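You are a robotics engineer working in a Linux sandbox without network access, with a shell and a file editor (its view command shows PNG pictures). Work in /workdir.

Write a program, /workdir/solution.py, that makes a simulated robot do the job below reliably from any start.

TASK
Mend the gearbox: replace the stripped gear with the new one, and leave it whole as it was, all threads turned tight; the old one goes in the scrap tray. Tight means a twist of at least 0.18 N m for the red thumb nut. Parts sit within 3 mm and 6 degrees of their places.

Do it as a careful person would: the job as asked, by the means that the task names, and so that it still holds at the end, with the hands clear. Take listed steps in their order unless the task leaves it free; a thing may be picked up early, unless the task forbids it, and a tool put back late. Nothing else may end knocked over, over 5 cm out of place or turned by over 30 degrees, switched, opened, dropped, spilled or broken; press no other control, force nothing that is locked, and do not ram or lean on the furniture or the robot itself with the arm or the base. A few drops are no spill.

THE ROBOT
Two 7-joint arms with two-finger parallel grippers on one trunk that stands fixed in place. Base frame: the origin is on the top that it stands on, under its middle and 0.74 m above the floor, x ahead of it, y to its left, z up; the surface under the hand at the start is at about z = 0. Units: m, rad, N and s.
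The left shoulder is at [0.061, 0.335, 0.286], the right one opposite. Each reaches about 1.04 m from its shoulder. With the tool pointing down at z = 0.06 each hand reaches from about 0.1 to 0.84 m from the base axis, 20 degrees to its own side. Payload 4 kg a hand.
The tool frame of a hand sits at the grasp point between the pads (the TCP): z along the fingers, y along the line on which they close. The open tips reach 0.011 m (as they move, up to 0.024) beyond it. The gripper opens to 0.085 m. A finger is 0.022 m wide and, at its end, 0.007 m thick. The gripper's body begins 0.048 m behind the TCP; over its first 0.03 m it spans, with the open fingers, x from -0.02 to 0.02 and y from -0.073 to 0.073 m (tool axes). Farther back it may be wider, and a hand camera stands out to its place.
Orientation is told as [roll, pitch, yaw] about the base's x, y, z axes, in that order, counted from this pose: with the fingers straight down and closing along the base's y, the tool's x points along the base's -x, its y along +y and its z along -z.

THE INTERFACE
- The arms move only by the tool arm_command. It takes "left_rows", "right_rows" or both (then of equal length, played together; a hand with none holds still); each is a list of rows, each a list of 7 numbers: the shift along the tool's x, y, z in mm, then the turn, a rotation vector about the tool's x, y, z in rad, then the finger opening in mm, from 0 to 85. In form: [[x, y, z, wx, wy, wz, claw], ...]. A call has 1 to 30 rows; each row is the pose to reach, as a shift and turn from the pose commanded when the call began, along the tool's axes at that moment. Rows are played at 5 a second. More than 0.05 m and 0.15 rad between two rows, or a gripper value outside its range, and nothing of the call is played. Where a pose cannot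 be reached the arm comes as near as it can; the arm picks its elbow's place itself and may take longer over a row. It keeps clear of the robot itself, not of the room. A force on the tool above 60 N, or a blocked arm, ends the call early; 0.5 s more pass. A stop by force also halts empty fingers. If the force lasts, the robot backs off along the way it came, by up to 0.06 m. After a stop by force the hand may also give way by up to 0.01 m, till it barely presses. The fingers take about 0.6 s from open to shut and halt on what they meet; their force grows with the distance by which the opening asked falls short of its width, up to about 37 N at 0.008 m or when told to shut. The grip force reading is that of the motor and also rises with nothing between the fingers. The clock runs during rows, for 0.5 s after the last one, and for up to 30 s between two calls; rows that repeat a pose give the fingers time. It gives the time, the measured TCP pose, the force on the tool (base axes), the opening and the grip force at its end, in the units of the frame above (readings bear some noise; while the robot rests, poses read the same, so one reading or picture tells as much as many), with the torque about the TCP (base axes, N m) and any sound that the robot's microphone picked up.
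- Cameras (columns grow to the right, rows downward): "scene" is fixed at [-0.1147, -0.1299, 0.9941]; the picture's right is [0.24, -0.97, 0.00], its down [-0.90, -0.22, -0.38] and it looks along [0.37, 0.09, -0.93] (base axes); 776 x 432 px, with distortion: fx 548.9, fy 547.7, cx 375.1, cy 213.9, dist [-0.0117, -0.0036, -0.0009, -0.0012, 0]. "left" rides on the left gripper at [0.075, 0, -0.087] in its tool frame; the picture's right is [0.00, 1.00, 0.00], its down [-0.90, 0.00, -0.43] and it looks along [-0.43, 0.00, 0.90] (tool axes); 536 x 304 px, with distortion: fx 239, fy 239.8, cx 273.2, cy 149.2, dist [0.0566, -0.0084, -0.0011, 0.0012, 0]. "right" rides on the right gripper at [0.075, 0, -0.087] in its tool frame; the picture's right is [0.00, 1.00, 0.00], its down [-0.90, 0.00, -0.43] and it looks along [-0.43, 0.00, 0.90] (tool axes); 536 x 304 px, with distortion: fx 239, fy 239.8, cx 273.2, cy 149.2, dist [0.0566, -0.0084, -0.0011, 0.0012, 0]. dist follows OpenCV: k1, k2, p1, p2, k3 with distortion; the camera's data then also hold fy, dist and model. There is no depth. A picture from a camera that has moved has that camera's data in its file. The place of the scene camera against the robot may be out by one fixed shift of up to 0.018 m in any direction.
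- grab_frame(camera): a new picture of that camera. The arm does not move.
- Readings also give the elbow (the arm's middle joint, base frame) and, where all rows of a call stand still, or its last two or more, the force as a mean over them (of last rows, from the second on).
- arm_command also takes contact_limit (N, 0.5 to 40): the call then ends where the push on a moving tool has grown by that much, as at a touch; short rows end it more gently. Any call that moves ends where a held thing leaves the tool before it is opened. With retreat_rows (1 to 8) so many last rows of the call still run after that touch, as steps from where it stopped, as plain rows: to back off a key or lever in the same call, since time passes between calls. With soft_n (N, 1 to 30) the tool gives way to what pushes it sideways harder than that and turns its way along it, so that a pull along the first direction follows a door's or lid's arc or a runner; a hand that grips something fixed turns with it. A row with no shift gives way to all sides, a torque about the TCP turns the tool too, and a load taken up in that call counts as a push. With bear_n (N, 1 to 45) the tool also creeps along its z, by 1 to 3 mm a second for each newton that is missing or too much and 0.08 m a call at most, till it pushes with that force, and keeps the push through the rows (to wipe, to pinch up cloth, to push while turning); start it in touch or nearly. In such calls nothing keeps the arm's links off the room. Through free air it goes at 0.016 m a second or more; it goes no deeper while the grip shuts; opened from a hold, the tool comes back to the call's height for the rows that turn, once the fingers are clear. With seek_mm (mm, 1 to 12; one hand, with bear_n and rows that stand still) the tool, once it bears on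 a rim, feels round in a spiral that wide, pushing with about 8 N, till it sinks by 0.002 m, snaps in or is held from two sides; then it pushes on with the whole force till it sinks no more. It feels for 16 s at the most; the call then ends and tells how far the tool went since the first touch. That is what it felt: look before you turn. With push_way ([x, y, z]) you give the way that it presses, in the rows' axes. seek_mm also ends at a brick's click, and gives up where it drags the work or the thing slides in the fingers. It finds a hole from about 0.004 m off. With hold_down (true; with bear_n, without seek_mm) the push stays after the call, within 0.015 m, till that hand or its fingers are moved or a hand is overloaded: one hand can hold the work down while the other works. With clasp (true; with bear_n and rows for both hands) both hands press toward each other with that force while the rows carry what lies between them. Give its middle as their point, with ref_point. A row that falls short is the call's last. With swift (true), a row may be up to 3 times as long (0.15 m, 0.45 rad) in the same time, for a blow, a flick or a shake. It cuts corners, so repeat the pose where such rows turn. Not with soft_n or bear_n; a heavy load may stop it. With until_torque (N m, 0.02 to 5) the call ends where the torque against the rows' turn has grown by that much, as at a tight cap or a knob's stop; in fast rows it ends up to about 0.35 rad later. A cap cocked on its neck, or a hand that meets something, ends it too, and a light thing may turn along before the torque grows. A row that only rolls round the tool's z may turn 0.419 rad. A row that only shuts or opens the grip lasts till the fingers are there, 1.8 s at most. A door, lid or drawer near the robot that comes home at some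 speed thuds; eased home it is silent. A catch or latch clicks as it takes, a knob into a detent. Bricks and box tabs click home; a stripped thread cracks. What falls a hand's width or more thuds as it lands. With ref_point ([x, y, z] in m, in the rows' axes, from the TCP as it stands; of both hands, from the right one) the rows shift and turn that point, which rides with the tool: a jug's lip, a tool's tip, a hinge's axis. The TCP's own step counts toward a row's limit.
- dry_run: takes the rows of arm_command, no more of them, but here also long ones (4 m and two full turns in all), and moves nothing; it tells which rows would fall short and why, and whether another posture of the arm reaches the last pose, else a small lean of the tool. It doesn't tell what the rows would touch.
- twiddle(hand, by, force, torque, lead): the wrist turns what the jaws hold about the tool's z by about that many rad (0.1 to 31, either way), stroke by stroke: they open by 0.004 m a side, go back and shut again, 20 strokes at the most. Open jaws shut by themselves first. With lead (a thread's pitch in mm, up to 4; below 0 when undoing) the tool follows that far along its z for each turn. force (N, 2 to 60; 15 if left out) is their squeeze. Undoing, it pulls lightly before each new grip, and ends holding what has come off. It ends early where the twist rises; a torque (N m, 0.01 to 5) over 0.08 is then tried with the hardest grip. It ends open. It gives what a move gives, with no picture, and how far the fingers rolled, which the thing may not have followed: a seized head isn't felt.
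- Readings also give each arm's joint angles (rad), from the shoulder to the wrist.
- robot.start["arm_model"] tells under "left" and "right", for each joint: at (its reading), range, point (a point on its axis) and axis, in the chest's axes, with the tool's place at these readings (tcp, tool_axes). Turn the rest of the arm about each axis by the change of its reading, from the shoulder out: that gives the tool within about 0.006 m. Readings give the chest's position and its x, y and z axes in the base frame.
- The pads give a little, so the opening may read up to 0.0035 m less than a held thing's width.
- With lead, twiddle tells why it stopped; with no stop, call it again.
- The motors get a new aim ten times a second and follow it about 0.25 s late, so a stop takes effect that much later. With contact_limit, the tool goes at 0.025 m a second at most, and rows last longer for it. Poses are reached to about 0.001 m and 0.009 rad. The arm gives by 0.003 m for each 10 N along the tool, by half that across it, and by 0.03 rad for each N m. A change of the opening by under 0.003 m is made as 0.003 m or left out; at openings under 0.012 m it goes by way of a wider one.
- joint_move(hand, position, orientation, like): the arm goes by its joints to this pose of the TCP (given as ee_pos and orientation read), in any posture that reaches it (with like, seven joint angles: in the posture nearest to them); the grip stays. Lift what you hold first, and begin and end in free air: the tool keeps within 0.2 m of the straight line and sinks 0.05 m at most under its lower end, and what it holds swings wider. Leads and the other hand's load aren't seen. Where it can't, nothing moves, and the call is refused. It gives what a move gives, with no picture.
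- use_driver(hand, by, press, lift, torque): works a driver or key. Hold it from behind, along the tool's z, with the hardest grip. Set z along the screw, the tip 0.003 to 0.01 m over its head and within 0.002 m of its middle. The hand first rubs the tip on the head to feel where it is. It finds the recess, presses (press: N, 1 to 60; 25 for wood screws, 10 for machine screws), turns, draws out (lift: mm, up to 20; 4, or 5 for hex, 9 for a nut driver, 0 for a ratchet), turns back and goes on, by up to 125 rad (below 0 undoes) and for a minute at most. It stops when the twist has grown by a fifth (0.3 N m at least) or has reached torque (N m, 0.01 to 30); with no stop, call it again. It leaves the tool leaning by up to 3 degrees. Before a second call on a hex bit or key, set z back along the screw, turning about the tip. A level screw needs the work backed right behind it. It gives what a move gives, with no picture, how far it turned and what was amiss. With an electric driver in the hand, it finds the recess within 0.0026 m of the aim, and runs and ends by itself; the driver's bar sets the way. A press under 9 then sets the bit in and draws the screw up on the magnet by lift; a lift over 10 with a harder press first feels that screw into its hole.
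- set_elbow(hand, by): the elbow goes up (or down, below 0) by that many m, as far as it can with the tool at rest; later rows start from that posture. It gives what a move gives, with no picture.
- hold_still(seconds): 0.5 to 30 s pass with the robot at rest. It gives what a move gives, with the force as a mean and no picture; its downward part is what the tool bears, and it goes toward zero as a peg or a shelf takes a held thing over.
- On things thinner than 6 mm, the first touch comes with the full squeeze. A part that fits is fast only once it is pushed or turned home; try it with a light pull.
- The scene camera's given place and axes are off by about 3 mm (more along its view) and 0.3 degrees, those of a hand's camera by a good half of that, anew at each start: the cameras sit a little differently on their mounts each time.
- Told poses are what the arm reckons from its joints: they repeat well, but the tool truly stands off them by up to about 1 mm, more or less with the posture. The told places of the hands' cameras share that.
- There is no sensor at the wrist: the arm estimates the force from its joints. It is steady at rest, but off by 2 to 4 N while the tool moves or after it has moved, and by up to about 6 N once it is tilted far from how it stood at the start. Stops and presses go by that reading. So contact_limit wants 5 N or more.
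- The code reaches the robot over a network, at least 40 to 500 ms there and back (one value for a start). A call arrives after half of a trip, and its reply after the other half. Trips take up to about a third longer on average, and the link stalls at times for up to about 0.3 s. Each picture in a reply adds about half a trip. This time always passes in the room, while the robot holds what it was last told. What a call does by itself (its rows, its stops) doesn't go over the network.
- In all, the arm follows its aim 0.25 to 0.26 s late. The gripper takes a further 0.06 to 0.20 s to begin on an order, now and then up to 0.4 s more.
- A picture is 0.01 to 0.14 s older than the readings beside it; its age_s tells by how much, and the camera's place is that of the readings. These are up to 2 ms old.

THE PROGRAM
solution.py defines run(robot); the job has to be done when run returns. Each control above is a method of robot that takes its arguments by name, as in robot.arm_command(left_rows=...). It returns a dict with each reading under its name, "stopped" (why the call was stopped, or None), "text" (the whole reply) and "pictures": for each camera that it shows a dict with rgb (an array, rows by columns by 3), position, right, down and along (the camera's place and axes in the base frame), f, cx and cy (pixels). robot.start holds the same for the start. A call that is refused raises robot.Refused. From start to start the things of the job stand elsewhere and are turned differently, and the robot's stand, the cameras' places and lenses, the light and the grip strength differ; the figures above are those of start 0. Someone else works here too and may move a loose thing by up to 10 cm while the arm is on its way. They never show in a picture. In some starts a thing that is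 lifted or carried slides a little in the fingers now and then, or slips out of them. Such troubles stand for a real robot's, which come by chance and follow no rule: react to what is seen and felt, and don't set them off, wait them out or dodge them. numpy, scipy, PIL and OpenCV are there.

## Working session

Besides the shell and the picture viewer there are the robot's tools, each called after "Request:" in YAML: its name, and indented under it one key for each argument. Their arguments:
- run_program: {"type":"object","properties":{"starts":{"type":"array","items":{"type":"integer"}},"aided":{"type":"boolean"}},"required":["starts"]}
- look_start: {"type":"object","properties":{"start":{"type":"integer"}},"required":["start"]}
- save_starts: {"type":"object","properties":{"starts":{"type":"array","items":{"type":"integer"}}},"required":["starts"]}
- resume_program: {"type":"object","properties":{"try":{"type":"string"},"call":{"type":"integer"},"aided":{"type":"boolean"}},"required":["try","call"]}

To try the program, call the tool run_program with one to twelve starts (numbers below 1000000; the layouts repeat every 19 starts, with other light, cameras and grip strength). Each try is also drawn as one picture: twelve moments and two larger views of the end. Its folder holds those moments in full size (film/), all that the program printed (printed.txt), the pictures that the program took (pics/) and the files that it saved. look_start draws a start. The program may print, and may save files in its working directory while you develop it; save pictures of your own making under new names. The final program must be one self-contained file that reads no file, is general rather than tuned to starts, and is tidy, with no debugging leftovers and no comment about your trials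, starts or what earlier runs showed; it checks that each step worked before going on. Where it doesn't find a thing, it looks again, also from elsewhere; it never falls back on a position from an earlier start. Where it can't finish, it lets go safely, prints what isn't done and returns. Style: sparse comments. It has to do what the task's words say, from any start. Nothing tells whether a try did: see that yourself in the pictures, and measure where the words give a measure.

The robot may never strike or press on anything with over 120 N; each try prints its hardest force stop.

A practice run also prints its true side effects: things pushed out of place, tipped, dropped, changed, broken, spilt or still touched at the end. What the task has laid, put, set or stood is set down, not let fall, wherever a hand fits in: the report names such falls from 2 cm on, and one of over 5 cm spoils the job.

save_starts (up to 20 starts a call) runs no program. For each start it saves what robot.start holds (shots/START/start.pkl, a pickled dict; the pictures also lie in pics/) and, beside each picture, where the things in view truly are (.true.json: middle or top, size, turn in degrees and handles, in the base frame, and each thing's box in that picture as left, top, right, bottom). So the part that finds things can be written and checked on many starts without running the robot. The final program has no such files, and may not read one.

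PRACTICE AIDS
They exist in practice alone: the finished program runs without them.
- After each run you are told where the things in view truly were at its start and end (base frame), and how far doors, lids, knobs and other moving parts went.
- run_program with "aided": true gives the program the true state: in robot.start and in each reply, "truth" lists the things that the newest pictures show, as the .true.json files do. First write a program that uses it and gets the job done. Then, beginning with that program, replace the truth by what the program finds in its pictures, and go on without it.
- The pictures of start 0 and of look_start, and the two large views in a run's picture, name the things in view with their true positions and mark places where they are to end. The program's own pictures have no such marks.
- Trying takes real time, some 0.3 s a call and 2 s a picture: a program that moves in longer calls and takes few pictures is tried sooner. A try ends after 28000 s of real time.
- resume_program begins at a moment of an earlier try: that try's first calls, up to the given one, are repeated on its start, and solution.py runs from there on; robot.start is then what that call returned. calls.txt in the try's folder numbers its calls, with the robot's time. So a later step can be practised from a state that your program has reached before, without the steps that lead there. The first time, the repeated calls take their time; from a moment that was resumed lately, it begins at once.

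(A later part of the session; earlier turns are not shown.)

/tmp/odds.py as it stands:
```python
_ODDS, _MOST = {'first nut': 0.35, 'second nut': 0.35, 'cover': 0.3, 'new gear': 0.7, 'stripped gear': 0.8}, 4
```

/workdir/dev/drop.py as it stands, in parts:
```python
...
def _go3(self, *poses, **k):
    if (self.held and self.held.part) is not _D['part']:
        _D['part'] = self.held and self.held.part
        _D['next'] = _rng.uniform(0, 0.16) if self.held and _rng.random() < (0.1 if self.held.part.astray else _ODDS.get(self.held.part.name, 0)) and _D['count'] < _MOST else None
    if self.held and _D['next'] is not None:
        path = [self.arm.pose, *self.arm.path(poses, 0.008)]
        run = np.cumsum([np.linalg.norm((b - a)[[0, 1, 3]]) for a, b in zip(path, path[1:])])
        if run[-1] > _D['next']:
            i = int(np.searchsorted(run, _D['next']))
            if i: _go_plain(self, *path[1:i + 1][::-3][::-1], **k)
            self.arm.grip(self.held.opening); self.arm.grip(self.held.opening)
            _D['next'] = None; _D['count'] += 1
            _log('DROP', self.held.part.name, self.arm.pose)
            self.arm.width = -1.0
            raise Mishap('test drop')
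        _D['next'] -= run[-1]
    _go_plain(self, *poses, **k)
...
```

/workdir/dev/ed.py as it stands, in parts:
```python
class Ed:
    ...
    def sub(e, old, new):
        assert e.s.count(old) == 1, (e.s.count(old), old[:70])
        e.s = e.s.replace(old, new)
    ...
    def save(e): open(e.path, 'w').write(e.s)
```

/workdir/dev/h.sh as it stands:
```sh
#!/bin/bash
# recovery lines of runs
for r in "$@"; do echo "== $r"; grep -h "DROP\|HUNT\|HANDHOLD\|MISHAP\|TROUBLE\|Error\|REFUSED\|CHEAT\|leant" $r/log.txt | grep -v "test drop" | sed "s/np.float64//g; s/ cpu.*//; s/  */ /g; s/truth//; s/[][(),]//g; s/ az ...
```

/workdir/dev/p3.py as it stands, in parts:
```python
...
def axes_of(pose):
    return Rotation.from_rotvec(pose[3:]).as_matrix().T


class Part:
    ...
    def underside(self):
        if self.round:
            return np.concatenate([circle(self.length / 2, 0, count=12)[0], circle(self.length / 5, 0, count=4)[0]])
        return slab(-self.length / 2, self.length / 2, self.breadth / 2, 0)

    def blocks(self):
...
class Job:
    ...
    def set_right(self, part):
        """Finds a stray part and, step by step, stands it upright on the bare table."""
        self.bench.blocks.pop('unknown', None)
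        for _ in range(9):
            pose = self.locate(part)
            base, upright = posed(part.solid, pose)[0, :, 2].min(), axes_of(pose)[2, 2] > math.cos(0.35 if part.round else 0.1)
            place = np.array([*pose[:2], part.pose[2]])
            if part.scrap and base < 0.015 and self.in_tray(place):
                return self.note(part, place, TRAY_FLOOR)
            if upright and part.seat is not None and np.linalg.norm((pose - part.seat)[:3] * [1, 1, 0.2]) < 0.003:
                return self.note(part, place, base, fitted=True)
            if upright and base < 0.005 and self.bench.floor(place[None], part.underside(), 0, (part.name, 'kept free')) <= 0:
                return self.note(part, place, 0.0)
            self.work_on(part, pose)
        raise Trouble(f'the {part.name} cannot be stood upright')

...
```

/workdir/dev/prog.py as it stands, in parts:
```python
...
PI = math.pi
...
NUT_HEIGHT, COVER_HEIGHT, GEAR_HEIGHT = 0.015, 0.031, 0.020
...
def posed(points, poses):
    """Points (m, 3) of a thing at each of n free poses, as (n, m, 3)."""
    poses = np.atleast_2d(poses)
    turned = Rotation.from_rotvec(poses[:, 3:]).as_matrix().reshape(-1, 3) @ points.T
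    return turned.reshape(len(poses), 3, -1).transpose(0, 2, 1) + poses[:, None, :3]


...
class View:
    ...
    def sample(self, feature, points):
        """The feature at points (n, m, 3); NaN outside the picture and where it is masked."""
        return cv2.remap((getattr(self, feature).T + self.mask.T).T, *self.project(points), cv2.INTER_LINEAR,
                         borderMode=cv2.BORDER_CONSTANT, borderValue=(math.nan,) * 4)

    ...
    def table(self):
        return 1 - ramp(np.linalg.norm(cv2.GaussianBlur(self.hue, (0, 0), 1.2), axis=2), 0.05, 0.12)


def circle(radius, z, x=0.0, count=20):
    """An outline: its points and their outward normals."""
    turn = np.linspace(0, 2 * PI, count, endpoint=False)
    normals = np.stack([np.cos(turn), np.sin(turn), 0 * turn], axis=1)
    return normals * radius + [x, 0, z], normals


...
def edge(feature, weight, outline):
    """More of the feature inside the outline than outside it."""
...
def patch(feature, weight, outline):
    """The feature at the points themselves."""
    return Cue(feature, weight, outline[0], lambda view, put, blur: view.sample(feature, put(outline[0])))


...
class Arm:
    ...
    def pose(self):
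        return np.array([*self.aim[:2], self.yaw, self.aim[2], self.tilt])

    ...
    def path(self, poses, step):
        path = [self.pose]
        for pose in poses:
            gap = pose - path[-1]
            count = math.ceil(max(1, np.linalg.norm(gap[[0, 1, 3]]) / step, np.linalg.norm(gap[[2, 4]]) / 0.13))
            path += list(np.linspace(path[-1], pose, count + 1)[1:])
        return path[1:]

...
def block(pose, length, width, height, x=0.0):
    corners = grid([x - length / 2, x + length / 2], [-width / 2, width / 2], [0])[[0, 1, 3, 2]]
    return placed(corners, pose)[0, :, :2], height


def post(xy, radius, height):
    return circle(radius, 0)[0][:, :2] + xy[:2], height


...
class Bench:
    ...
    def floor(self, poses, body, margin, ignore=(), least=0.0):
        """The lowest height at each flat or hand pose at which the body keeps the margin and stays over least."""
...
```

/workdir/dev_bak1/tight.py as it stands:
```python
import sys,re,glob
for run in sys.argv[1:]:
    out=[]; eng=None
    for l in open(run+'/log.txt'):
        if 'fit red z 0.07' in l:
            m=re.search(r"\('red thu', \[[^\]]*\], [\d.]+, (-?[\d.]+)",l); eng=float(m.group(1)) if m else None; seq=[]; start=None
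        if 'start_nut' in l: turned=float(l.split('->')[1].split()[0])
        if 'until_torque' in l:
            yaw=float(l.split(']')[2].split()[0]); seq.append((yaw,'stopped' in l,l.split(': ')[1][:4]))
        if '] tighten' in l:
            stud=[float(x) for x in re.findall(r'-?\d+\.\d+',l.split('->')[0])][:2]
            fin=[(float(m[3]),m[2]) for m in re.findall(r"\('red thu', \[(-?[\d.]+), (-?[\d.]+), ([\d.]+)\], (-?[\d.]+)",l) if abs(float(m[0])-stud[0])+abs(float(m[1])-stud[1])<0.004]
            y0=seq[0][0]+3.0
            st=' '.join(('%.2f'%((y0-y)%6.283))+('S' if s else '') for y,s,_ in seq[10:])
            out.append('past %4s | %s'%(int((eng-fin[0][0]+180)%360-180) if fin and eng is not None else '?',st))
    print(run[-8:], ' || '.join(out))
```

```bash
cd /workdir; cat dev/tight.py | head -40; grep -h "until_torque\|FINISH\|tighten" runs/041_start2/log.txt | sed 's/np.float64//g' | cut -c1-200 | tail -26
```

```text
import sys,re,glob
for run in sys.argv[1:]:
    out=[]; eng=None; fin=''; seq=[]
    for l in open(run+'/log.txt'):
        if 'fit red z 0.07' in l:
            m=re.search(r"\('red thu', \[[^\]]*\], [\d.]+, (-?[\d.]+)",l); eng=float(m.group(1)) if m else None; seq=[]
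        if 'until_torque' in l: seq.append('S' if 'stopped' in l else '.')
        if 'FINISH' in l: fin=' '.join(l.split()[3:7])
        if '] tighten' in l:
            stud=[float(x) for x in re.findall(r'-?\d+\.\d+',l.split('->')[0])][:2]
            f=[(float(m[3]),m[2]) for m in re.findall(r"\('red thu', \[(-?[\d.]+), (-?[\d.]+), ([\d.]+)\], (-?[\d.]+)",l) if abs(float(m[0])-stud[0])+abs(float(m[1])-stud[1])<0.004]
            out.append('past %4s %s %s'%(int((eng-f[0][0]+180)%360-180) if f and eng is not None else '?',''.join(seq),fin))
    print(run[-8:], ' || '.join(out))
[504 1099]   cmd {'until_torque': 0.35} [0.1906, -0.0271, 0.0726] 0.215 f [0.0, -0.9, -0.2] tz -0.1 w 0.026 
[508 1109]   cmd {'until_torque': 0.35} [0.1901, -0.027, 0.0727] 0.211 f [-0.8, -0.6, 0.9] tz -0.05 w 0.0253 
[512 1119]   cmd {'until_torque': 0.35} [0.1901, -0.0272, 0.0721] 0.209 f [-0.6, -1.8, 0.4] tz -0.05 w 0.0255 
[516 1132]   cmd {'until_torque': 0.35} [0.1907, -0.027, 0.0712] 0.414 f [0.1, 0.6, 0.0] tz 0.03 w 0.026 
[520 1145]   cmd {'until_torque': 0.35} [0.1903, -0.0272, 0.0709] 0.499 f [-0.1, -0.1, 1.6] tz -0.05 w 0.0253 stopped in row 29 (left hand): the torque grew by the amount asked; the commanded pose is 
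[524 1154]   cmd {'until_torque': 0.35} [0.1911, -0.0267, 0.0711] 2.93 f [-0.8, 0.8, 0.7] tz 0.07 w 0.0255 stopped in row 5 (left hand): the torque grew by the amount asked; the commanded pose is now 
[528 1160]   cmd {'until_torque': 0.35} [0.191, -0.0266, 0.0699] 2.93 f [1.2, 0.2, 0.6] tz -0.09 w 0.0253 stopped in row 5 (left hand): the torque grew by the amount asked; the commanded pose is now t
[532 1171] FINISH tz 0.31 grip 37.7 1.827
[540 1183] tighten first nut [ 0.1904 -0.0273] 0.3820355252728656 -> None [('new gea', [0.19, -0.085, 0.024], -170.0, 0), ('gearbox', [0.19, -0.096, 0.028], -90.0, 0), ('red thu', [0.19, -0.027, 0.051
[562 1226]   cmd {'until_torque': 0.35} [0.1899, -0.1634, 0.0756] 0.121 f [-4.0, 0.3, 1.4] tz -0.08 w 0.0253 
[566 1235]   cmd {'until_torque': 0.35} [0.1898, -0.1634, 0.0759] 0.115 f [-3.5, -0.2, 1.9] tz -0.09 w 0.0255 
[570 1246]   cmd {'until_torque': 0.35} [0.19, -0.1634, 0.0748] 0.119 f [-2.1, -1.2, 1.7] tz 0.07 w 0.026 
[574 1256]   cmd {'until_torque': 0.35} [0.1904, -0.1636, 0.0746] 0.124 f [-1.1, 1.8, 2.4] tz -0.13 w 0.0253 
[578 1266]   cmd {'until_torque': 0.35} [0.19, -0.1635, 0.0744] 0.121 f [-2.3, -1.5, 2.1] tz 0.12 w 0.0255 
[582 1275]   cmd {'until_torque': 0.35} [0.1899, -0.1634, 0.0737] 0.122 f [-2.0, -1.5, 1.3] tz 0.02 w 0.026 
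[586 1285]   cmd {'until_torque': 0.35} [0.1911, -0.1633, 0.0732] 0.122 f [-1.9, -1.0, 1.5] tz -0.09 w 0.0253 
[590 1296]   cmd {'until_torque': 0.35} [0.19, -0.1633, 0.073] 0.128 f [-2.7, -1.6, 1.5] tz -0.05 w 0.0255 
[594 1306]   cmd {'until_torque': 0.35} [0.1904, -0.1633, 0.0724] 0.122 f [-3.5, -1.0, 0.2] tz -0.08 w 0.026 
[598 1317]   cmd {'until_torque': 0.35} [0.1908, -0.1632, 0.0716] 0.125 f [-0.6, -1.3, 0.1] tz -0.05 w 0.0253 
[602 1334]   cmd {'until_torque': 0.35} [0.1907, -0.163, 0.071] 0.326 f [-1.4, 0.4, 1.1] tz -0.09 w 0.0255 
[606 1347]   cmd {'until_torque': 0.35} [0.1905, -0.1629, 0.0711] 0.328 f [0.0, -0.1, 1.1] tz 0.16 w 0.0253 
[610 1356]   cmd {'until_torque': 0.35} [0.1906, -0.1627, 0.071] 2.902 f [-0.3, -0.9, 0.8] tz -0.12 w 0.0253 stopped in row 4 (left hand): the torque grew by the amount asked; the commanded pose is no
[614 1363]   cmd {'until_torque': 0.35} [0.1907, -0.1629, 0.0702] 2.765 f [0.1, -1.1, 0.6] tz -0.07 w 0.0253 stopped in row 6 (left hand): the torque grew by the amount asked; the commanded pose is no
[618 1370]   cmd {'until_torque': 0.35} [0.1906, -0.163, 0.0706] 2.567 f [-0.8, -0.4, 0.8] tz -0.03 w 0.0255 stopped in row 8 (left hand): the torque grew by the amount asked; the commanded pose is no
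[622 1382] FINISH tz -0.01 grip 37.9 1.732
[630 1393] tighten second nut [ 0.1906 -0.1631] 0.3824493282498243 -> None [('new gea', [0.19, -0.085, 0.024], -170.0, 0), ('gearbox', [0.19, -0.096, 0.027], -90.0, 0), ('red thu', [0.19, -0.027, 0.05
```

```bash
cd /workdir; awk 'length>120 {print FILENAME":"FNR": "$0}' dev/p1.py dev/p2.py dev/p3.py; python3 -m pyflakes dev/prog.py 2>&1 | head
```

```text
dev/p1.py:247:             patch('table', 0.3, circle(0.028, 0, count=12)), edge('dark', 0.8, circle(0.003, z + GEAR_HEIGHT, count=12))]
dev/p1.py:352:         sights = sum(np.isfinite(view.sample('light', posed(form[0].points[::5], poses))).mean(axis=1) for view in views)
dev/p1.py:357:         turns = Rotation.from_euler('ZX', np.column_stack([random.uniform(0, 2 * PI, count), random.choice(leans, count)]))
dev/p2.py:253:             ends = np.minimum(*[np.linalg.norm((flat - end) * [1, 1, 0.07, 0, 0.07], axis=1) for end in (start, goal)]) < 0.02
dev/p2.py:259:             return np.minimum(np.maximum.accumulate(need, axis=1), np.maximum.accumulate(need[:, ::-1], axis=1)[:, ::-1])
dev/p3.py:46:         return [post(self.pose, self.length / 2, top) if self.round else block(self.pose, self.length, self.breadth, top)]
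dev/p3.py:224:         for xy, turn, z, seen in [(self.box, yaw, 0.17, (0, 1)), (places[1], yaw, 0.1, (1,)), (self.box, yaw, 0.1, (1,)),
dev/p3.py:562:             base, upright = posed(part.solid, pose)[0, :, 2].min(), axes_of(pose)[2, 2] > math.cos(0.35 if part.round else 0.1)
dev/p3.py:568:             if upright and base < 0.005 and self.bench.floor(place[None], part.underside(), 0, (part.name, 'kept free')) <= 0:
python3.13: No module named pyflakes
```

```bash
cd /workdir; python3 - <<'E'
import sys; sys.path.insert(0,'dev')
from ed import Ed
e=Ed('dev/p1.py')
e.sub("""            patch('table', 0.3, circle(0.028, 0, count=12)), edge('dark', 0.8, circle(0.003, z + GEAR_HEIGHT, count=12))]""",
"""            patch('table', 0.3, circle(0.028, 0, count=12)),
            edge('dark', 0.8, circle(0.003, z + GEAR_HEIGHT, count=12))]""")
e.sub("""        sights = sum(np.isfinite(view.sample('light', posed(form[0].points[::5], poses))).mean(axis=1) for view in views)
""","""        points = posed(form[0].points[::5], poses)
        sights = sum(np.isfinite(view.sample('light', points)).mean(axis=1) for view in views)
""")
e.sub("""        turns = Rotation.from_euler('ZX', np.column_stack([random.uniform(0, 2 * PI, count), random.choice(leans, count)]))
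        return np.column_stack([middle[:2] + random.uniform(-1, 1, (count, 2)) * span,
                                random.uniform(0, 0.07, count), turns.as_rotvec()])""",
"""        angles = np.column_stack([random.uniform(0, 2 * PI, count), random.choice(leans, count)])
        return np.column_stack([middle[:2] + random.uniform(-1, 1, (count, 2)) * span,
                                random.uniform(0, 0.07, count), Rotation.from_euler('ZX', angles).as_rotvec()])""")
e.save()
e=Ed('dev/p2.py')
e.sub("""            ends = np.minimum(*[np.linalg.norm((flat - end) * [1, 1, 0.07, 0, 0.07], axis=1) for end in (start, goal)]) < 0.02
            need = np.empty(len(flat))
""","""            gaps = [np.linalg.norm((flat - end) * [1, 1, 0.07, 0, 0.07], axis=1) for end in (start, goal)]
            ends, need = np.minimum(*gaps) < 0.02, np.empty(len(flat))
""")
e.sub("""            return np.minimum(np.maximum.accumulate(need, axis=1), np.maximum.accumulate(need[:, ::-1], axis=1)[:, ::-1])
""","""            highest = np.maximum.accumulate
            return np.minimum(highest(need, axis=1), highest(need[:, ::-1], axis=1)[:, ::-1])
""")
e.save()
e=Ed('dev/p3.py')
e.sub("""        return [post(self.pose, self.length / 2, top) if self.round else block(self.pose, self.length, self.breadth, top)]
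""","""        if self.round:
            return [post(self.pose, self.length / 2, top)]
        return [block(self.pose, self.length, self.breadth, top)]
""")
e.sub("""        for xy, turn, z, seen in [(self.box, yaw, 0.17, (0, 1)), (places[1], yaw, 0.1, (1,)), (self.box, yaw, 0.1, (1,)),
                                  *[(places[0], easy + turn, 0.1, (0,)) for turn in (1.5, 0, -1.5)]]:
""","""        stations = [(self.box, yaw, 0.17, (0, 1)), (places[1], yaw, 0.1, (1,)), (self.box, yaw, 0.1, (1,)),
                    *[(places[0], easy + turn, 0.1, (0,)) for turn in (1.5, 0, -1.5)]]
        for xy, turn, z, seen in stations:
""")
e.sub("""            base, upright = posed(part.solid, pose)[0, :, 2].min(), axes_of(pose)[2, 2] > math.cos(0.35 if part.round else 0.1)
            place = np.array([*pose[:2], part.pose[2]])
""","""            place, base = np.array([*pose[:2], part.pose[2]]), posed(part.solid, pose)[0, :, 2].min()
            upright = axes_of(pose)[2, 2] > math.cos(0.35 if part.round else 0.1)
""")
e.sub("""            if upright and base < 0.005 and self.bench.floor(place[None], part.underside(), 0, (part.name, 'kept free')) <= 0:
""","""            clear = self.bench.floor(place[None], part.underside(), 0, (part.name, 'kept free')) <= 0
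            if upright and base < 0.005 and clear:
""")
e.sub('''"""Finds a stray part and, step by step, stands it upright on the bare table."""''','''"""Finds a stray part and, step by step, stands it upright on the bare table, unless it is on its seat."""''')
e.save()
E
echo "_ODDS, _MOST = {'first nut': 0.2, 'second nut': 0.2, 'cover': 0.6, 'new gear': 0.4, 'stripped gear': 0.8}, 4" > /tmp/odds.py
sed -i 's/_rng.uniform(0, 0.16)/_rng.uniform(0, _FAR)/' dev/drop.py; echo "_FAR = 0.04" >> /tmp/odds.py; sed -i 's/^_rng = /_FAR = 0.16\n_rng = /' dev/drop.py
dev/mk.sh "dev/drop.py /tmp/odds.py"; awk 'length>120' dev/prog.py; timeout 500 python3 dev/mock.py 025_start7 "(0.22,-0.2)" 0.3 2>&1 | tail -32
```

```text
1531 dev/prog.py
     2.0s
first nut lean 3.14
  hold [ 0.222 -0.209  1.753  0.027 -0.39 ] open 0.04 last 1.0 cost 1.93
     put at [ 0.13  -0.205  2.88 ] offset [-0.018 -0.    -0.027] then [-0.01   0.     6.283  0.031 -0.39 ] 1.0
     1.6s
new gear lean 0.00
  hold [ 0.22  -0.2    1.178  0.025  0.   ] open 0.048 last 0.0 cost 0.00
     put at [ 0.13  -0.175  1.571] offset [ 0.     0.    -0.025] then [0.    0.    0.    0.025 0.   ] 0.0
     1.7s
new gear lean 1.57
  hold [ 0.22  -0.201  1.871  0.034 -0.39 ] open 0.048 last 1.0 cost 0.36
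     put at [ 0.235 -0.22   3.142] offset [-0.017  0.    -0.017] then [ 0.001  0.    -3.142  0.026  0.   ] -0.2
     1.9s
new gear lean 2.22
  hold [ 0.221 -0.202  1.871  0.033 -0.39 ] open 0.048 last 1.0 cost 1.01
     put at [ 0.13  -0.205  2.88 ] offset [-0.02   0.    -0.025] then [-0.001  0.    -3.142  0.033  0.3  ] -0.52
     1.6s
new gear lean 3.14
  hold [ 0.221 -0.207  1.753  0.034 -0.39 ] open 0.048 last 1.0 cost 1.93
     put at [ 0.13  -0.205  2.88 ] offset [-0.022  0.    -0.027] then [-0.001  0.     6.283  0.035 -0.39 ] 1.0
     1.7s
cover lean 0.00
  hold [ 0.22  -0.2    0.3    0.035  0.   ] open 0.068 last 0.0 cost 0.00
     put at [ 0.205 -0.205  1.309] offset [ 0.     0.    -0.035] then [ 0.     0.    -0.     0.035  0.   ] 0.0
     1.6s
cover lean 1.57
  hold [ 0.22  -0.2    0.3    0.059  0.   ] open 0.044 last 0.0 cost 1.57
     put at [ 0.25  -0.28   1.047] offset [ 0.     0.    -0.059] then [0.    0.059 1.571 0.054 0.85 ] None
     2.1s
cover lean 3.14
  hold [ 0.166 -0.218  1.871  0.04  -0.39 ] open 0.024 last 1.0 cost 1.93
     1.1s
```

Request:
run_program:
  starts: [11,14,5,18,7,13]
  aided: true

```text
start 11: the program ran to its end; ended at 1053 s after 564 calls; force stops 0; side effects: none; picture: runs/042_start11/film.png
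truly, at the start (base frame, m): steel pinion middle [0.14, -0.007, 0.024], turned -77.0 degrees; drive gear middle [0.14, -0.072, 0.024], turned -84.0 degrees; new gear middle [0.261, 0.122, 0.01], turned 145.0 degrees; gearbox cover middle [0.14, -0.045, 0.028], turned -90.0 degrees; red thumb nut middle [0.14, 0.023, 0.05], turned -90.0 degrees; red thumb nut middle [0.14, -0.113, 0.05], turned -90.0 degrees; stripped gear middle [0.14, -0.034, 0.024], turned -90.0 degrees; scrap tray top [-0.001, -0.197, 0.004], turned -79.0 degrees; leaflet middle [0.303, -0.158, 0.133], turned -91.0 degrees; leaflet middle [0.474, -0.655, 0.133], turned -90.0 degrees; gear pack middle [0.157, -0.44, 0.01], turned 7.0 degrees; red card box left lid wing middle [0.242, -0.558, 0.002], turned to 0.0 degrees (shut 90.0, open 0.0); red card box lid flap middle [0.312, -0.655, 0.002], turned to 0.0 degrees (shut 90.0, open 0.0); red card box left back ear middle [0.162, -0.548, 0.002], turned to 0.0 degrees (shut 90.0, open 0.0)
truly, at the end (base frame, m): steel pinion middle [0.14, -0.007, 0.024], turned -79.0 degrees; drive gear middle [0.14, -0.072, 0.024], turned -86.0 degrees; new gear middle [0.14, -0.034, 0.024], turned 13.0 degrees; gearbox cover middle [0.14, -0.046, 0.027], turned -90.0 degrees; red thumb nut middle [0.14, 0.023, 0.05], turned -70.0 degrees; red thumb nut middle [0.14, -0.113, 0.05], turned -76.0 degrees; stripped gear middle [-0.002, -0.197, 0.014], turned -156.0 degrees; scrap tray top [-0.001, -0.197, 0.004], turned -79.0 degrees; leaflet middle [0.303, -0.158, 0.133], turned -91.0 degrees; red card box lid middle [0.24, -0.655, 0.002], turned to -0.0 degrees (shut 90.0, open 0.0); red card box right lid wing middle [0.242, -0.752, 0.002], turned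 to 0.0 degrees (shut 90.0, open 0.0); leaflet middle [0.474, -0.655, 0.133], turned -90.0 degrees; red card box back wall middle [0.163, -0.655, 0.002], turned to -0.0 degrees (shut 90.0, open 0.0); red card box right back ear middle [0.162, -0.762, 0.002], turned to 0.0 degrees (shut 90.0, open 0.0); red card box lid flap middle [0.312, -0.655, 0.002], turned to 0.0 degrees (shut 90.0, open 0.0); red card box left lid wing middle [0.242, -0.558, 0.002], turned to 0.0 degrees (shut 90.0, open 0.0)
truly, parts that move: red card box left lid wing turns from 90 (shut) to 0 (open) degrees: 0 at the start, 0 to 0 on the way, 0 at the end; red card box lid flap turns from 90 (shut) to 0 (open) degrees: 0 at the start, 0 to 0 on the way, 0 at the end; red card box left back ear turns from 90 (shut) to 0 (open) degrees: 0 at the start, 0 to 0 on the way, 0 at the end; red card box lid turns from 90 (shut) to 0 (open) degrees: -0 at the start, -0 to -0 on the way, -0 at the end; red card box right lid wing turns from 90 (shut) to 0 (open) degrees: 0 at the start, 0 to 0 on the way, 0 at the end; red card box back wall turns from 90 (shut) to 0 (open) degrees: -0 at the start, -0 to -0 on the way, -0 at the end; red card box right back ear turns from 90 (shut) to 0 (open) degrees: 0 at the start, 0 to 0 on the way, 0 at the end; red card box left side turns from 90 (shut) to 0 (open) degrees: 0 at the start, 0 to 0 on the way, 0 at the end
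test drop; trying again
test drop; trying again
test drop; trying again
test drop; trying again
The gearbox is mended.
elbow y max 0.3501 cpu 22

start 14: the program ran to its end; ended at 1054 s after 553 calls; force stops 0; side effects: none; picture: runs/042_start14/film.png
truly, at the start (base frame, m): drive gear middle [0.19, -0.122, 0.024], turned -84.0 degrees; gearbox cover middle [0.19, -0.095, 0.028], turned -90.0 degrees; red thumb nut middle [0.19, -0.027, 0.05], turned -90.0 degrees; red thumb nut middle [0.19, -0.163, 0.05], turned -90.0 degrees; scrap tray top [0.211, -0.278, 0.004], turned 32.0 degrees; leaflet middle [0.524, -0.705, 0.133], turned -90.0 degrees; leaflet middle [0.423, -0.183, 0.133], turned -86.0 degrees; red card box lid flap middle [0.362, -0.705, 0.002], turned to 0.0 degrees (shut 90.0, open 0.0); red card box left lid wing middle [0.292, -0.608, 0.002], turned to 0.0 degrees (shut 90.0, open 0.0); red card box lid middle [0.29, -0.705, 0.002], turned to -0.0 degrees (shut 90.0, open 0.0); red card box left back ear middle [0.212, -0.598, 0.002], turned to 0.0 degrees (shut 90.0, open 0.0); red card box back wall middle [0.213, -0.705, 0.002], turned to -0.0 degrees (shut 90.0, open 0.0); red card box right lid wing middle [0.292, -0.802, 0.002], turned to 0.0 degrees (shut 90.0, open 0.0); red card box left side middle [0.131, -0.598, 0.002], turned to 0.0 degrees (shut 90.0, open 0.0)
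truly, at the end (base frame, m): steel pinion middle [0.19, -0.057, 0.024], turned -77.0 degrees; drive gear middle [0.19, -0.123, 0.024], turned -83.0 degrees; new gear middle [0.19, -0.084, 0.024], turned 56.0 degrees; gearbox cover middle [0.189, -0.095, 0.027], turned -90.0 degrees; red thumb nut middle [0.19, -0.027, 0.05], turned -52.0 degrees; red thumb nut middle [0.19, -0.163, 0.05], turned -69.0 degrees; stripped gear middle [0.218, -0.286, 0.016], turned 66.0 degrees; scrap tray top [0.211, -0.278, 0.004], turned 32.0 degrees; red card box back wall middle [0.213, -0.705, 0.002], turned to -0.0 degrees (shut 90.0, open 0.0); leaflet middle [0.423, -0.183, 0.133], turned -86.0 degrees; red card box lid middle [0.29, -0.705, 0.002], turned to -0.0 degrees (shut 90.0, open 0.0); red card box middle [0.131, -0.705, 0.002], turned -90.0 degrees; red card box left back ear middle [0.212, -0.598, 0.002], turned to 0.0 degrees (shut 90.0, open 0.0); red card box right back ear middle [0.212, -0.812, 0.002], turned to 0.0 degrees (shut 90.0, open 0.0); red card box left lid wing middle [0.292, -0.608, 0.002], turned to 0.0 degrees (shut 90.0, open 0.0); red card box right lid wing middle [0.292, -0.802, 0.002], turned to 0.0 degrees (shut 90.0, open 0.0)
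truly, parts that move: red card box lid flap turns from 90 (shut) to 0 (open) degrees: 0 at the start, 0 to 0 on the way, 0 at the end; red card box left lid wing turns from 90 (shut) to 0 (open) degrees: 0 at the start, 0 to 0 on the way, 0 at the end; red card box lid turns from 90 (shut) to 0 (open) degrees: -0 at the start, -0 to -0 on the way, -0 at the end; red card box left back ear turns from 90 (shut) to 0 (open) degrees: 0 at the start, 0 to 0 on the way, 0 at the end; red card box back wall turns from 90 (shut) to 0 (open) degrees: -0 at the start, -0 to -0 on the way, -0 at the end; red card box right lid wing turns from 90 (shut) to 0 (open) degrees: 0 at the start, 0 to 0 on the way, 0 at the end; red card box left side turns from 90 (shut) to 0 (open) degrees: 0 at the start, 0 to 0 on the way, 0 at the end; red card box right back ear turns from 90 (shut) to 0 (open) degrees: 0 at the start, 0 to 0 on the way, 0 at the end
test drop; trying again
the hand did not get where it was sent; trying again
test drop; trying again
test drop; trying again
test drop; trying again
The gearbox is mended.
elbow y max 0.348 cpu 61

start 5: the program ran to its end; ended at 944 s after 448 calls; force stops 0; side effects: none; picture: runs/042_start5/film.png
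truly, at the start (base frame, m): steel pinion middle [0.14, -0.007, 0.024], turned -77.0 degrees; drive gear middle [0.14, -0.072, 0.024], turned -84.0 degrees; new gear middle [0.221, 0.017, 0.01], turned 75.0 degrees; gearbox cover middle [0.14, -0.045, 0.028], turned -90.0 degrees; red thumb nut middle [0.14, 0.023, 0.05], turned -90.0 degrees; red thumb nut middle [0.14, -0.113, 0.05], turned -90.0 degrees; stripped gear middle [0.14, -0.034, 0.024], turned -90.0 degrees; scrap tray top [0.038, -0.167, 0.004], turned -80.0 degrees; leaflet middle [0.406, -0.157, 0.133], turned -86.0 degrees; gear pack middle [0.157, -0.44, 0.01], turned 7.0 degrees
truly, at the end (base frame, m): steel pinion middle [0.14, -0.007, 0.024], turned -77.0 degrees; drive gear middle [0.14, -0.072, 0.024], turned -84.0 degrees; new gear middle [0.14, -0.035, 0.024], turned 76.0 degrees; gearbox cover middle [0.14, -0.046, 0.027], turned -90.0 degrees; red thumb nut middle [0.14, 0.023, 0.05], turned -58.0 degrees; red thumb nut middle [0.14, -0.113, 0.05], turned -75.0 degrees; stripped gear middle [0.045, -0.17, 0.014], turned -125.0 degrees; scrap tray top [0.038, -0.167, 0.004], turned -80.0 degrees; leaflet middle [0.406, -0.157, 0.133], turned -86.0 degrees; red card box lid middle [0.24, -0.655, 0.002], turned to -0.0 degrees (shut 90.0, open 0.0); red card box right lid wing middle [0.242, -0.752, 0.002], turned to 0.0 degrees (shut 90.0, open 0.0); leaflet middle [0.474, -0.655, 0.133], turned -90.0 degrees; red card box back wall middle [0.163, -0.655, 0.002], turned to -0.0 degrees (shut 90.0, open 0.0); red card box right back ear middle [0.162, -0.762, 0.002], turned to 0.0 degrees (shut 90.0, open 0.0); red card box lid flap middle [0.312, -0.655, 0.002], turned to 0.0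 degrees (shut 90.0, open 0.0); red card box left lid wing middle [0.242, -0.558, 0.002], turned to 0.0 degrees (shut 90.0, open 0.0)
truly, parts that move: red card box lid turns from 90 (shut) to 0 (open) degrees: -0 at the start, -0 to -0 on the way, -0 at the end; red card box lid flap turns from 90 (shut) to 0 (open) degrees: 0 at the start, 0 to 0 on the way, 0 at the end; red card box left lid wing turns from 90 (shut) to 0 (open) degrees: 0 at the start, 0 to 0 on the way, 0 at the end; red card box right lid wing turns from 90 (shut) to 0 (open) degrees: 0 at the start, 0 to 0 on the way, 0 at the end; red card box back wall turns from 90 (shut) to 0 (open) degrees: -0 at the start, -0 to -0 on the way, -0 at the end; red card box right back ear turns from 90 (shut) to 0 (open) degrees: 0 at the start, 0 to 0 on the way, 0 at the end
test drop; trying again
The gearbox is mended.
elbow y max 0.3461 cpu 14

start 18: the program ran to its end; ended at 1181 s after 588 calls; force stops 0; side effects: none; picture: runs/042_start18/film.png
truly, at the start (base frame, m): steel pinion middle [0.19, -0.007, 0.024], turned -77.0 degrees; drive gear middle [0.19, -0.072, 0.024], turned -84.0 degrees; new gear middle [0.131, 0.112, 0.01], turned 9.0 degrees; gearbox cover middle [0.19, -0.045, 0.028], turned -90.0 degrees; red thumb nut middle [0.19, 0.023, 0.05], turned -90.0 degrees; red thumb nut middle [0.19, -0.113, 0.05], turned -90.0 degrees; stripped gear middle [0.19, -0.034, 0.024], turned -90.0 degrees; scrap tray top [0.07, -0.139, 0.004], turned -61.0 degrees; leaflet middle [0.438, -0.115, 0.133], turned -80.0 degrees
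truly, at the end (base frame, m): steel pinion middle [0.19, -0.007, 0.024], turned -77.0 degrees; drive gear middle [0.19, -0.072, 0.024], turned -83.0 degrees; new gear middle [0.19, -0.034, 0.024], turned -11.0 degrees; gearbox cover middle [0.19, -0.046, 0.027], turned -90.0 degrees; red thumb nut middle [0.19, 0.023, 0.05], turned -75.0 degrees; red thumb nut middle [0.19, -0.113, 0.05], turned -61.0 degrees; stripped gear middle [0.069, -0.14, 0.014], turned -89.0 degrees; scrap tray top [0.07, -0.139, 0.004], turned -61.0 degrees; leaflet middle [0.438, -0.115, 0.133], turned -80.0 degrees; red card box back wall middle [0.213, -0.655, 0.002], turned to -0.0 degrees (shut 90.0, open 0.0); red card box right back ear middle [0.212, -0.762, 0.002], turned to 0.0 degrees (shut 90.0, open 0.0); red card box lid middle [0.29, -0.655, 0.002], turned to -0.0 degrees (shut 90.0, open 0.0); red card box right lid wing middle [0.292, -0.752, 0.002], turned to 0.0 degrees (shut 90.0, open 0.0); red card box middle [0.131, -0.655, 0.002], turned -90.0 degrees; red card box right side middle [0.131, -0.762, 0.002], turned to 0.0 degrees (shut 90.0, open 0.0); red card box lid flap middle [0.362, -0.655, 0.002], turned to 0.0 degrees (shut 90.0, open 0.0)
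truly, parts that move: red card box back wall turns from 90 (shut) to 0 (open) degrees: -0 at the start, -0 to -0 on the way, -0 at the end; red card box right back ear turns from 90 (shut) to 0 (open) degrees: 0 at the start, 0 to 0 on the way, 0 at the end; red card box lid turns from 90 (shut) to 0 (open) degrees: -0 at the start, -0 to -0 on the way, -0 at the end; red card box right lid wing turns from 90 (shut) to 0 (open) degrees: 0 at the start, 0 to 0 on the way, 0 at the end; red card box right side turns from 90 (shut) to 0 (open) degrees: 0 at the start, 0 to 0 on the way, 0 at the end; red card box lid flap turns from 90 (shut) to 0 (open) degrees: 0 at the start, 0 to 0 on the way, 0 at the end; red card box left back ear turns from 90 (shut) to 0 (open) degrees: 0 at the start, 0 to 0 on the way, 0 at the end; red card box left side turns from 90 (shut) to 0 (open) degrees: 0 at the start, 0 to 0 on the way, 0 at the end
test drop; trying again
test drop; trying again
test drop; trying again
test drop; trying again
The gearbox is mended.
elbow y max 0.3491 cpu 26

start 7: the program ran to its end; ended at 1224 s after 624 calls; force stops 0; side effects: none; picture: runs/042_start7/film.png
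truly, at the start (base frame, m): steel pinion middle [0.14, -0.007, 0.024], turned -77.0 degrees; drive gear middle [0.14, -0.072, 0.024], turned -84.0 degrees; new gear middle [0.107, 0.109, 0.01], turned 15.0 degrees; gearbox cover middle [0.14, -0.045, 0.028], turned -90.0 degrees; red thumb nut middle [0.14, 0.023, 0.05], turned -90.0 degrees; red thumb nut middle [0.14, -0.113, 0.05], turned -90.0 degrees; stripped gear middle [0.14, -0.034, 0.024], turned -90.0 degrees; scrap tray top [0.029, -0.182, 0.004], turned -103.0 degrees; leaflet middle [0.32, 0.057, 0.133], turned -80.0 degrees
truly, at the end (base frame, m): steel pinion middle [0.14, -0.007, 0.024], turned -93.0 degrees; drive gear middle [0.14, -0.072, 0.024], turned -79.0 degrees; new gear middle [0.14, -0.035, 0.024], turned 55.0 degrees; gearbox cover middle [0.14, -0.046, 0.027], turned -90.0 degrees; red thumb nut middle [0.14, 0.023, 0.05], turned -66.0 degrees; red thumb nut middle [0.14, -0.113, 0.05], turned -81.0 degrees; stripped gear middle [0.03, -0.185, 0.014], turned -164.0 degrees; scrap tray top [0.029, -0.182, 0.004], turned -103.0 degrees; leaflet middle [0.32, 0.057, 0.133], turned -80.0 degrees; red card box lid middle [0.24, -0.655, 0.002], turned to -0.0 degrees (shut 90.0, open 0.0); red card box right lid wing middle [0.242, -0.752, 0.002], turned to 0.0 degrees (shut 90.0, open 0.0); leaflet middle [0.474, -0.655, 0.133], turned -90.0 degrees; red card box back wall middle [0.163, -0.655, 0.002], turned to -0.0 degrees (shut 90.0, open 0.0); red card box right back ear middle [0.162, -0.762, 0.002], turned to 0.0 degrees (shut 90.0, open 0.0); red card box lid flap middle [0.312, -0.655, 0.002], turned to 0.0 degrees (shut 90.0, open 0.0); red card box left lid wing middle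 [0.242, -0.558, 0.002], turned to 0.0 degrees (shut 90.0, open 0.0)
truly, parts that move: red card box lid turns from 90 (shut) to 0 (open) degrees: -0 at the start, -0 to -0 on the way, -0 at the end; red card box lid flap turns from 90 (shut) to 0 (open) degrees: 0 at the start, 0 to 0 on the way, 0 at the end; red card box left lid wing turns from 90 (shut) to 0 (open) degrees: 0 at the start, 0 to 0 on the way, 0 at the end; red card box left back ear turns from 90 (shut) to 0 (open) degrees: 0 at the start, 0 to 0 on the way, 0 at the end; red card box left side turns from 90 (shut) to 0 (open) degrees: 0 at the start, 0 to 0 on the way, 0 at the end; red card box left front ear turns from 90 (shut) to 0 (open) degrees: -0 at the start, -0 to -0 on the way, -0 at the end; red card box right lid wing turns from 90 (shut) to 0 (open) degrees: 0 at the start, 0 to 0 on the way, 0 at the end; red card box back wall turns from 90 (shut) to 0 (open) degrees: -0 at the start, -0 to -0 on the way, -0 at the end
test drop; trying again
test drop; trying again
test drop; trying again
test drop; trying again
something is in the way of the new gear; trying again
the cover is not where it was; trying again
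the cover does not go on; trying again
the hand did not get where it was sent; trying again
The gearbox is mended.
elbow y max 0.3461 cpu 36

start 13: the program ran to its end; ended at 691 s after 419 calls; force stops 0; side effects: gearbox nut on the floor; picture: runs/042_start13/film.png
truly, at the start (base frame, m): steel pinion middle [0.19, -0.057, 0.024], turned -77.0 degrees; drive gear middle [0.19, -0.122, 0.024], turned -84.0 degrees; new gear middle [0.265, 0.064, 0.01], turned 101.0 degrees; gearbox cover middle [0.19, -0.095, 0.028], turned -90.0 degrees; red thumb nut middle [0.19, -0.027, 0.05], turned -90.0 degrees; red thumb nut middle [0.19, -0.163, 0.05], turned -90.0 degrees; stripped gear middle [0.19, -0.084, 0.024], turned -90.0 degrees; scrap tray top [0.207, -0.293, 0.004], turned -29.0 degrees; leaflet middle [0.524, -0.705, 0.133], turned -90.0 degrees; red card box lid flap middle [0.362, -0.705, 0.002], turned to 0.0 degrees (shut 90.0, open 0.0); red card box left lid wing middle [0.292, -0.608, 0.002], turned to 0.0 degrees (shut 90.0, open 0.0); leaflet middle [0.451, -0.179, 0.133], turned -103.0 degrees; red card box lid middle [0.29, -0.705, 0.002], turned to -0.0 degrees (shut 90.0, open 0.0); red card box left back ear middle [0.212, -0.598, 0.002], turned to 0.0 degrees (shut 90.0, open 0.0); gear pack middle [0.207, -0.49, 0.01], turned 7.0 degrees; red card box right lid wing middle [0.292, -0.802, 0.002], turned to 0.0 degrees (shut 90.0, open 0.0)
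truly, at the end (base frame, m): steel pinion middle [0.19, -0.057, 0.024], turned -77.0 degrees; drive gear middle [0.19, -0.122, 0.024], turned -84.0 degrees; new gear middle [0.265, 0.064, 0.01], turned 101.0 degrees; gearbox cover middle [0.19, -0.095, 0.028], turned -90.0 degrees; red thumb nut middle [0.1, -0.098, 0.008], turned -111.0 degrees; stripped gear middle [0.19, -0.084, 0.024], turned -90.0 degrees; scrap tray top [0.207, -0.293, 0.004], turned -29.0 degrees; red card box back wall middle [0.213, -0.705, 0.002], turned to -0.0 degrees (shut 90.0, open 0.0); red card box lid middle [0.29, -0.705, 0.002], turned to -0.0 degrees (shut 90.0, open 0.0); red card box middle [0.131, -0.705, 0.002], turned -90.0 degrees; leaflet middle [0.451, -0.179, 0.133], turned -103.0 degrees; red card box left back ear middle [0.212, -0.598, 0.002], turned to 0.0 degrees (shut 90.0, open 0.0); red card box right back ear middle [0.212, -0.812, 0.002], turned to 0.0 degrees (shut 90.0, open 0.0); red card box left lid wing middle [0.292, -0.608, 0.002], turned to 0.0 degrees (shut 90.0, open 0.0); red card box right lid wing middle [0.292, -0.802, 0.002], turned to 0.0 degrees (shut 90.0, open 0.0); red card box left side middle [0.131, -0.598, 0.002], turned to 0.0 degrees (shut 90.0, open 0.0)
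truly, parts that move: red card box lid flap turns from 90 (shut) to 0 (open) degrees: 0 at the start, 0 to 0 on the way, 0 at the end; red card box left lid wing turns from 90 (shut) to 0 (open) degrees: 0 at the start, 0 to 0 on the way, 0 at the end; red card box lid turns from 90 (shut) to 0 (open) degrees: -0 at the start, -0 to -0 on the way, -0 at the end; red card box left back ear turns from 90 (shut) to 0 (open) degrees: 0 at the start, 0 to 0 on the way, 0 at the end; red card box right lid wing turns from 90 (shut) to 0 (open) degrees: 0 at the start, 0 to 0 on the way, 0 at the end; red card box back wall turns from 90 (shut) to 0 (open) degrees: -0 at the start, -0 to -0 on the way, -0 at the end; red card box right side turns from 90 (shut) to 0 (open) degrees: 0 at the start, 0 to 0 on the way, 0 at the end; red card box right back ear turns from 90 (shut) to 0 (open) degrees: 0 at the start, 0 to 0 on the way, 0 at the end
test drop; trying again
Stopped: the second nut cannot be stood upright. Not done: taking the nuts off, taking the cover off, finding the stripped gear, scrapping the stripped gear, fitting the new gear, putting the cover on, tightening the first nut, tightening the second nut.
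elbow y max 0.3501 cpu 37
```

```bash
cd /workdir; N=40 dev/h.sh runs/042_start13 runs/042_start14 runs/042_start7
```

```text
== runs/042_start13
162 DROP second nut  0.184 -0.161 3.032 0.096 0. 
169 HUNT wide second nut  0.103 -0.104 0.026 lean 161 score 1.01  0.1 -0.1 0.008 -110.0 0 err  3. -4.7 18.2
180 HUNT near second nut  0.105 -0.099 0.026 lean 157 score 0.74  0.1 -0.1 0.008 -110.0 0 err  5.4 0.2 18.3
181 HANDHOLD second nut  0.095 -0.104 0.458 0.041 -0.52  open 0.040 last 0.87 cost 1.72 failed 0
208 HUNT near second nut  0.105 -0.099 0.026 lean 162 score 0.72  0.1 -0.1 0.008 -110.0 0 err  5.7 0.8 18.1
210 HANDHOLD second nut  0.100 -0.105 0.905 0.042 -0.39  open 0.040 last 1.0 cost 1.92 failed 1
234 HUNT near second nut  0.106 -0.099 0.026 lean 162 score 0.73  0.1 -0.1 0.008 -110.0 0 err  6. 0.8 18.1
235 HANDHOLD second nut  0.097 -0.100 0.156 0.042 -0.39  open 0.040 last 1.0 cost 1.61 failed 2
261 HUNT near second nut  0.105 -0.099 0.026 lean 156 score 0.75  0.1 -0.1 0.008 -110.0 0 err  5.5 0.8 18.4
262 HANDHOLD second nut  0.088 -0.108 3.684 0.039 0.87  open 0.040 last -0.52 cost 1.74 failed 3
304 HUNT near second nut  0.106 -0.097 0.025 lean 162 score 0.73  0.1 -0.098 0.008 -111.0 0 err  6. 0.9 17.8
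305 HANDHOLD second nut  0.091 -0.098 3.258 0.041 0.65  open 0.040 last -0.52 cost 1.83 failed 4
350 HUNT near second nut  0.106 -0.098 0.026  lean 155 score 0.70  0.1 -0.098 0.008 -111.0 0 err  6.3 -0.8 18. 
351 HANDHOLD second nut  0.105 -0.098 -0.128 0.042 0.  open 0.040 last 1.0 cost 1.81 failed 5
366 HUNT near second nut  0.106 -0.097 0.026  lean 156 score 0.74  0.1 -0.098 0.008 -111.0 0 err  6.1 0.8 18. 
367 HANDHOLD second nut  0.105 -0.097 0.514 0.042 0.  open 0.040 last 1.0 cost 2.00 failed 6
384 HUNT near second nut  0.105 -0.098 0.026 lean 161 score 0.68  0.1 -0.098 0.008 -111.0 0 err  5.9 -0.9 18.1
385 HANDHOLD second nut  0.111 -0.102 2.644 0.042 -0.39  open 0.040 last 1.0 cost 2.36 failed 7
409 HUNT near second nut  0.106 -0.097 0.026 lean 156 score 0.74  0.1 -0.098 0.008 -111.0 0 err  6. 0.8 18.1
411 HANDHOLD second nut  0.104 -0.097 2.481 0.042 0.  open 0.040 last 0.0 cost 3.01 failed 8
== runs/042_start14
187 DROP stripped gear  0.189 -0.084 1.570 0.085 0. 
194 HUNT wide stripped gear  0.171 -0.099 0.026 lean 91 score 1.03  0.173 -0.101 0.029 10.0 85 err -1.8 1.6 -2.5
205 HUNT near stripped gear  0.172 -0.101 0.030 lean 89 score 0.94  0.173 -0.101 0.029 10.0 85 err -0.9 -0.6 1.4
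206 HANDHOLD stripped gear  0.171 -0.095 1.736 0.049 0.  open 0.048 last 0.0 cost 0.00 failed 0
213 MISHAP the hand did not get where it was sent
222 HUNT near stripped gear  0.176 -0.101 0.030 lean 95 score 0.92  0.178 -0.101 0.029 1.0 83 err -1.2 -0.1 1.9
223 HANDHOLD stripped gear  0.176 -0.095 1.208 0.050 0.  open 0.048 last 0.0 cost 0.38 failed 1
249 HUNT near stripped gear  0.217 -0.285 0.015 lean 123 score 1.01  0.218 -0.286 0.016 66.0 123 err -0.4 0.6 -0.2
276 DROP cover 0.218 0.064 2.615 0.030 0. 
283 HUNT wide cover 0.217 0.064 0.015 lean 0 score 1.05  0.219 0.064 0.016 -30.0 0 err -1.5 0.4 -0.2
294 HUNT near cover 0.217 0.064 0.016 lean 0 score 0.96  0.219 0.064 0.016 -30.0 0 err -1.2 0.2 0.5
303 DROP cover 0.218 0.063 2.608 0.045 0. 
310 HUNT wide cover 0.220 0.068 0.016 lean 1 score 1.05  0.221 0.068 0.016 -34.0 0 err -0.4 0.3 0.1
321 HUNT near cover 0.220 0.068 0.015 lean 1 score 0.95  0.221 0.068 0.016 -34.0 0 err -0.4 0.3 -0.1
330 DROP cover 0.220 0.067 2.554 0.053 0. 
337 HUNT wide cover 0.226 0.063 0.016 lean 1 score 1.03  0.227 0.064 0.016 -31.0 0 err -1. -0.4 0.2
348 HUNT near cover 0.225 0.064 0.016 lean 1 score 0.95  0.227 0.064 0.016 -31.0 0 err -1.2 0. 0.1
== runs/042_start7
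176 DROP cover  0.139 -0.063 1.571 0.072 0. 
183 HUNT wide cover  0.139 -0.044 0.027 lean 0 score 1.00  0.14 -0.045 0.028 -90.0 0 err -0.2 0.1 -0.5
194 HUNT near cover  0.139 -0.044 0.027 lean 0 score 1.00  0.14 -0.045 0.028 -90.0 0 err -0.2 0.1 -0.5
201 DROP cover  0.140 -0.062 1.570 0.065 0. 
208 HUNT wide cover  0.139 -0.044 0.027 lean 0 score 1.00  0.14 -0.045 0.028 -90.0 0 err -0.2 0.1 -0.5
218 HUNT near cover  0.139 -0.044 0.027 lean 0 score 1.00  0.14 -0.045 0.028 -90.0 0 err -0.2 0.1 -0.5
239 DROP stripped gear  0.139 -0.034 2.168 0.063 0. 
246 HUNT wide stripped gear  0.139 -0.034 0.024  lean 0 score 1.00  0.14 -0.035 0.024 -91.0 0 err -0.2 0.6 0. 
256 HUNT near stripped gear  0.139 -0.034 0.024  lean 0 score 1.00  0.14 -0.035 0.024 -91.0 0 err -0.2 0.6 0. 
264 DROP stripped gear  0.139 -0.034 2.170 0.077 0. 
271 HUNT wide stripped gear  0.139 -0.034 0.024  lean 0 score 1.00  0.14 -0.035 0.024 -88.0 0 err -0.2 0.6 0. 
281 HUNT near stripped gear  0.139 -0.034 0.024  lean 0 score 1.00  0.14 -0.035 0.024 -88.0 0 err -0.2 0.6 0. 
326 MISHAP something is in the way of the new gear
349 HUNT near new gear  0.219 -0.129 0.010 lean 1 score 1.04  0.22 -0.13 0.01 -41.0 0 err -0.1 0.2 0.3
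375 MISHAP the cover is not where it was
382 HUNT wide cover  0.176 -0.274 0.025 lean 10 score 0.73  0.175 -0.275 0.016 -12.0 0 err 1. 0.8 9.3
391 HUNT near cover  0.174 -0.276 0.017  lean 3 score 0.84  0.175 -0.275 0.016 -12.0 0 err -0.8 -1.2 1. 
405 MISHAP the cover does not go on
406 MISHAP the hand did not get where it was sent
425 HUNT near cover  0.174 -0.205 0.016 lean 2 score 0.92  0.175 -0.205 0.016 -15.0 0 err -0.4 -0.7 0.4
```

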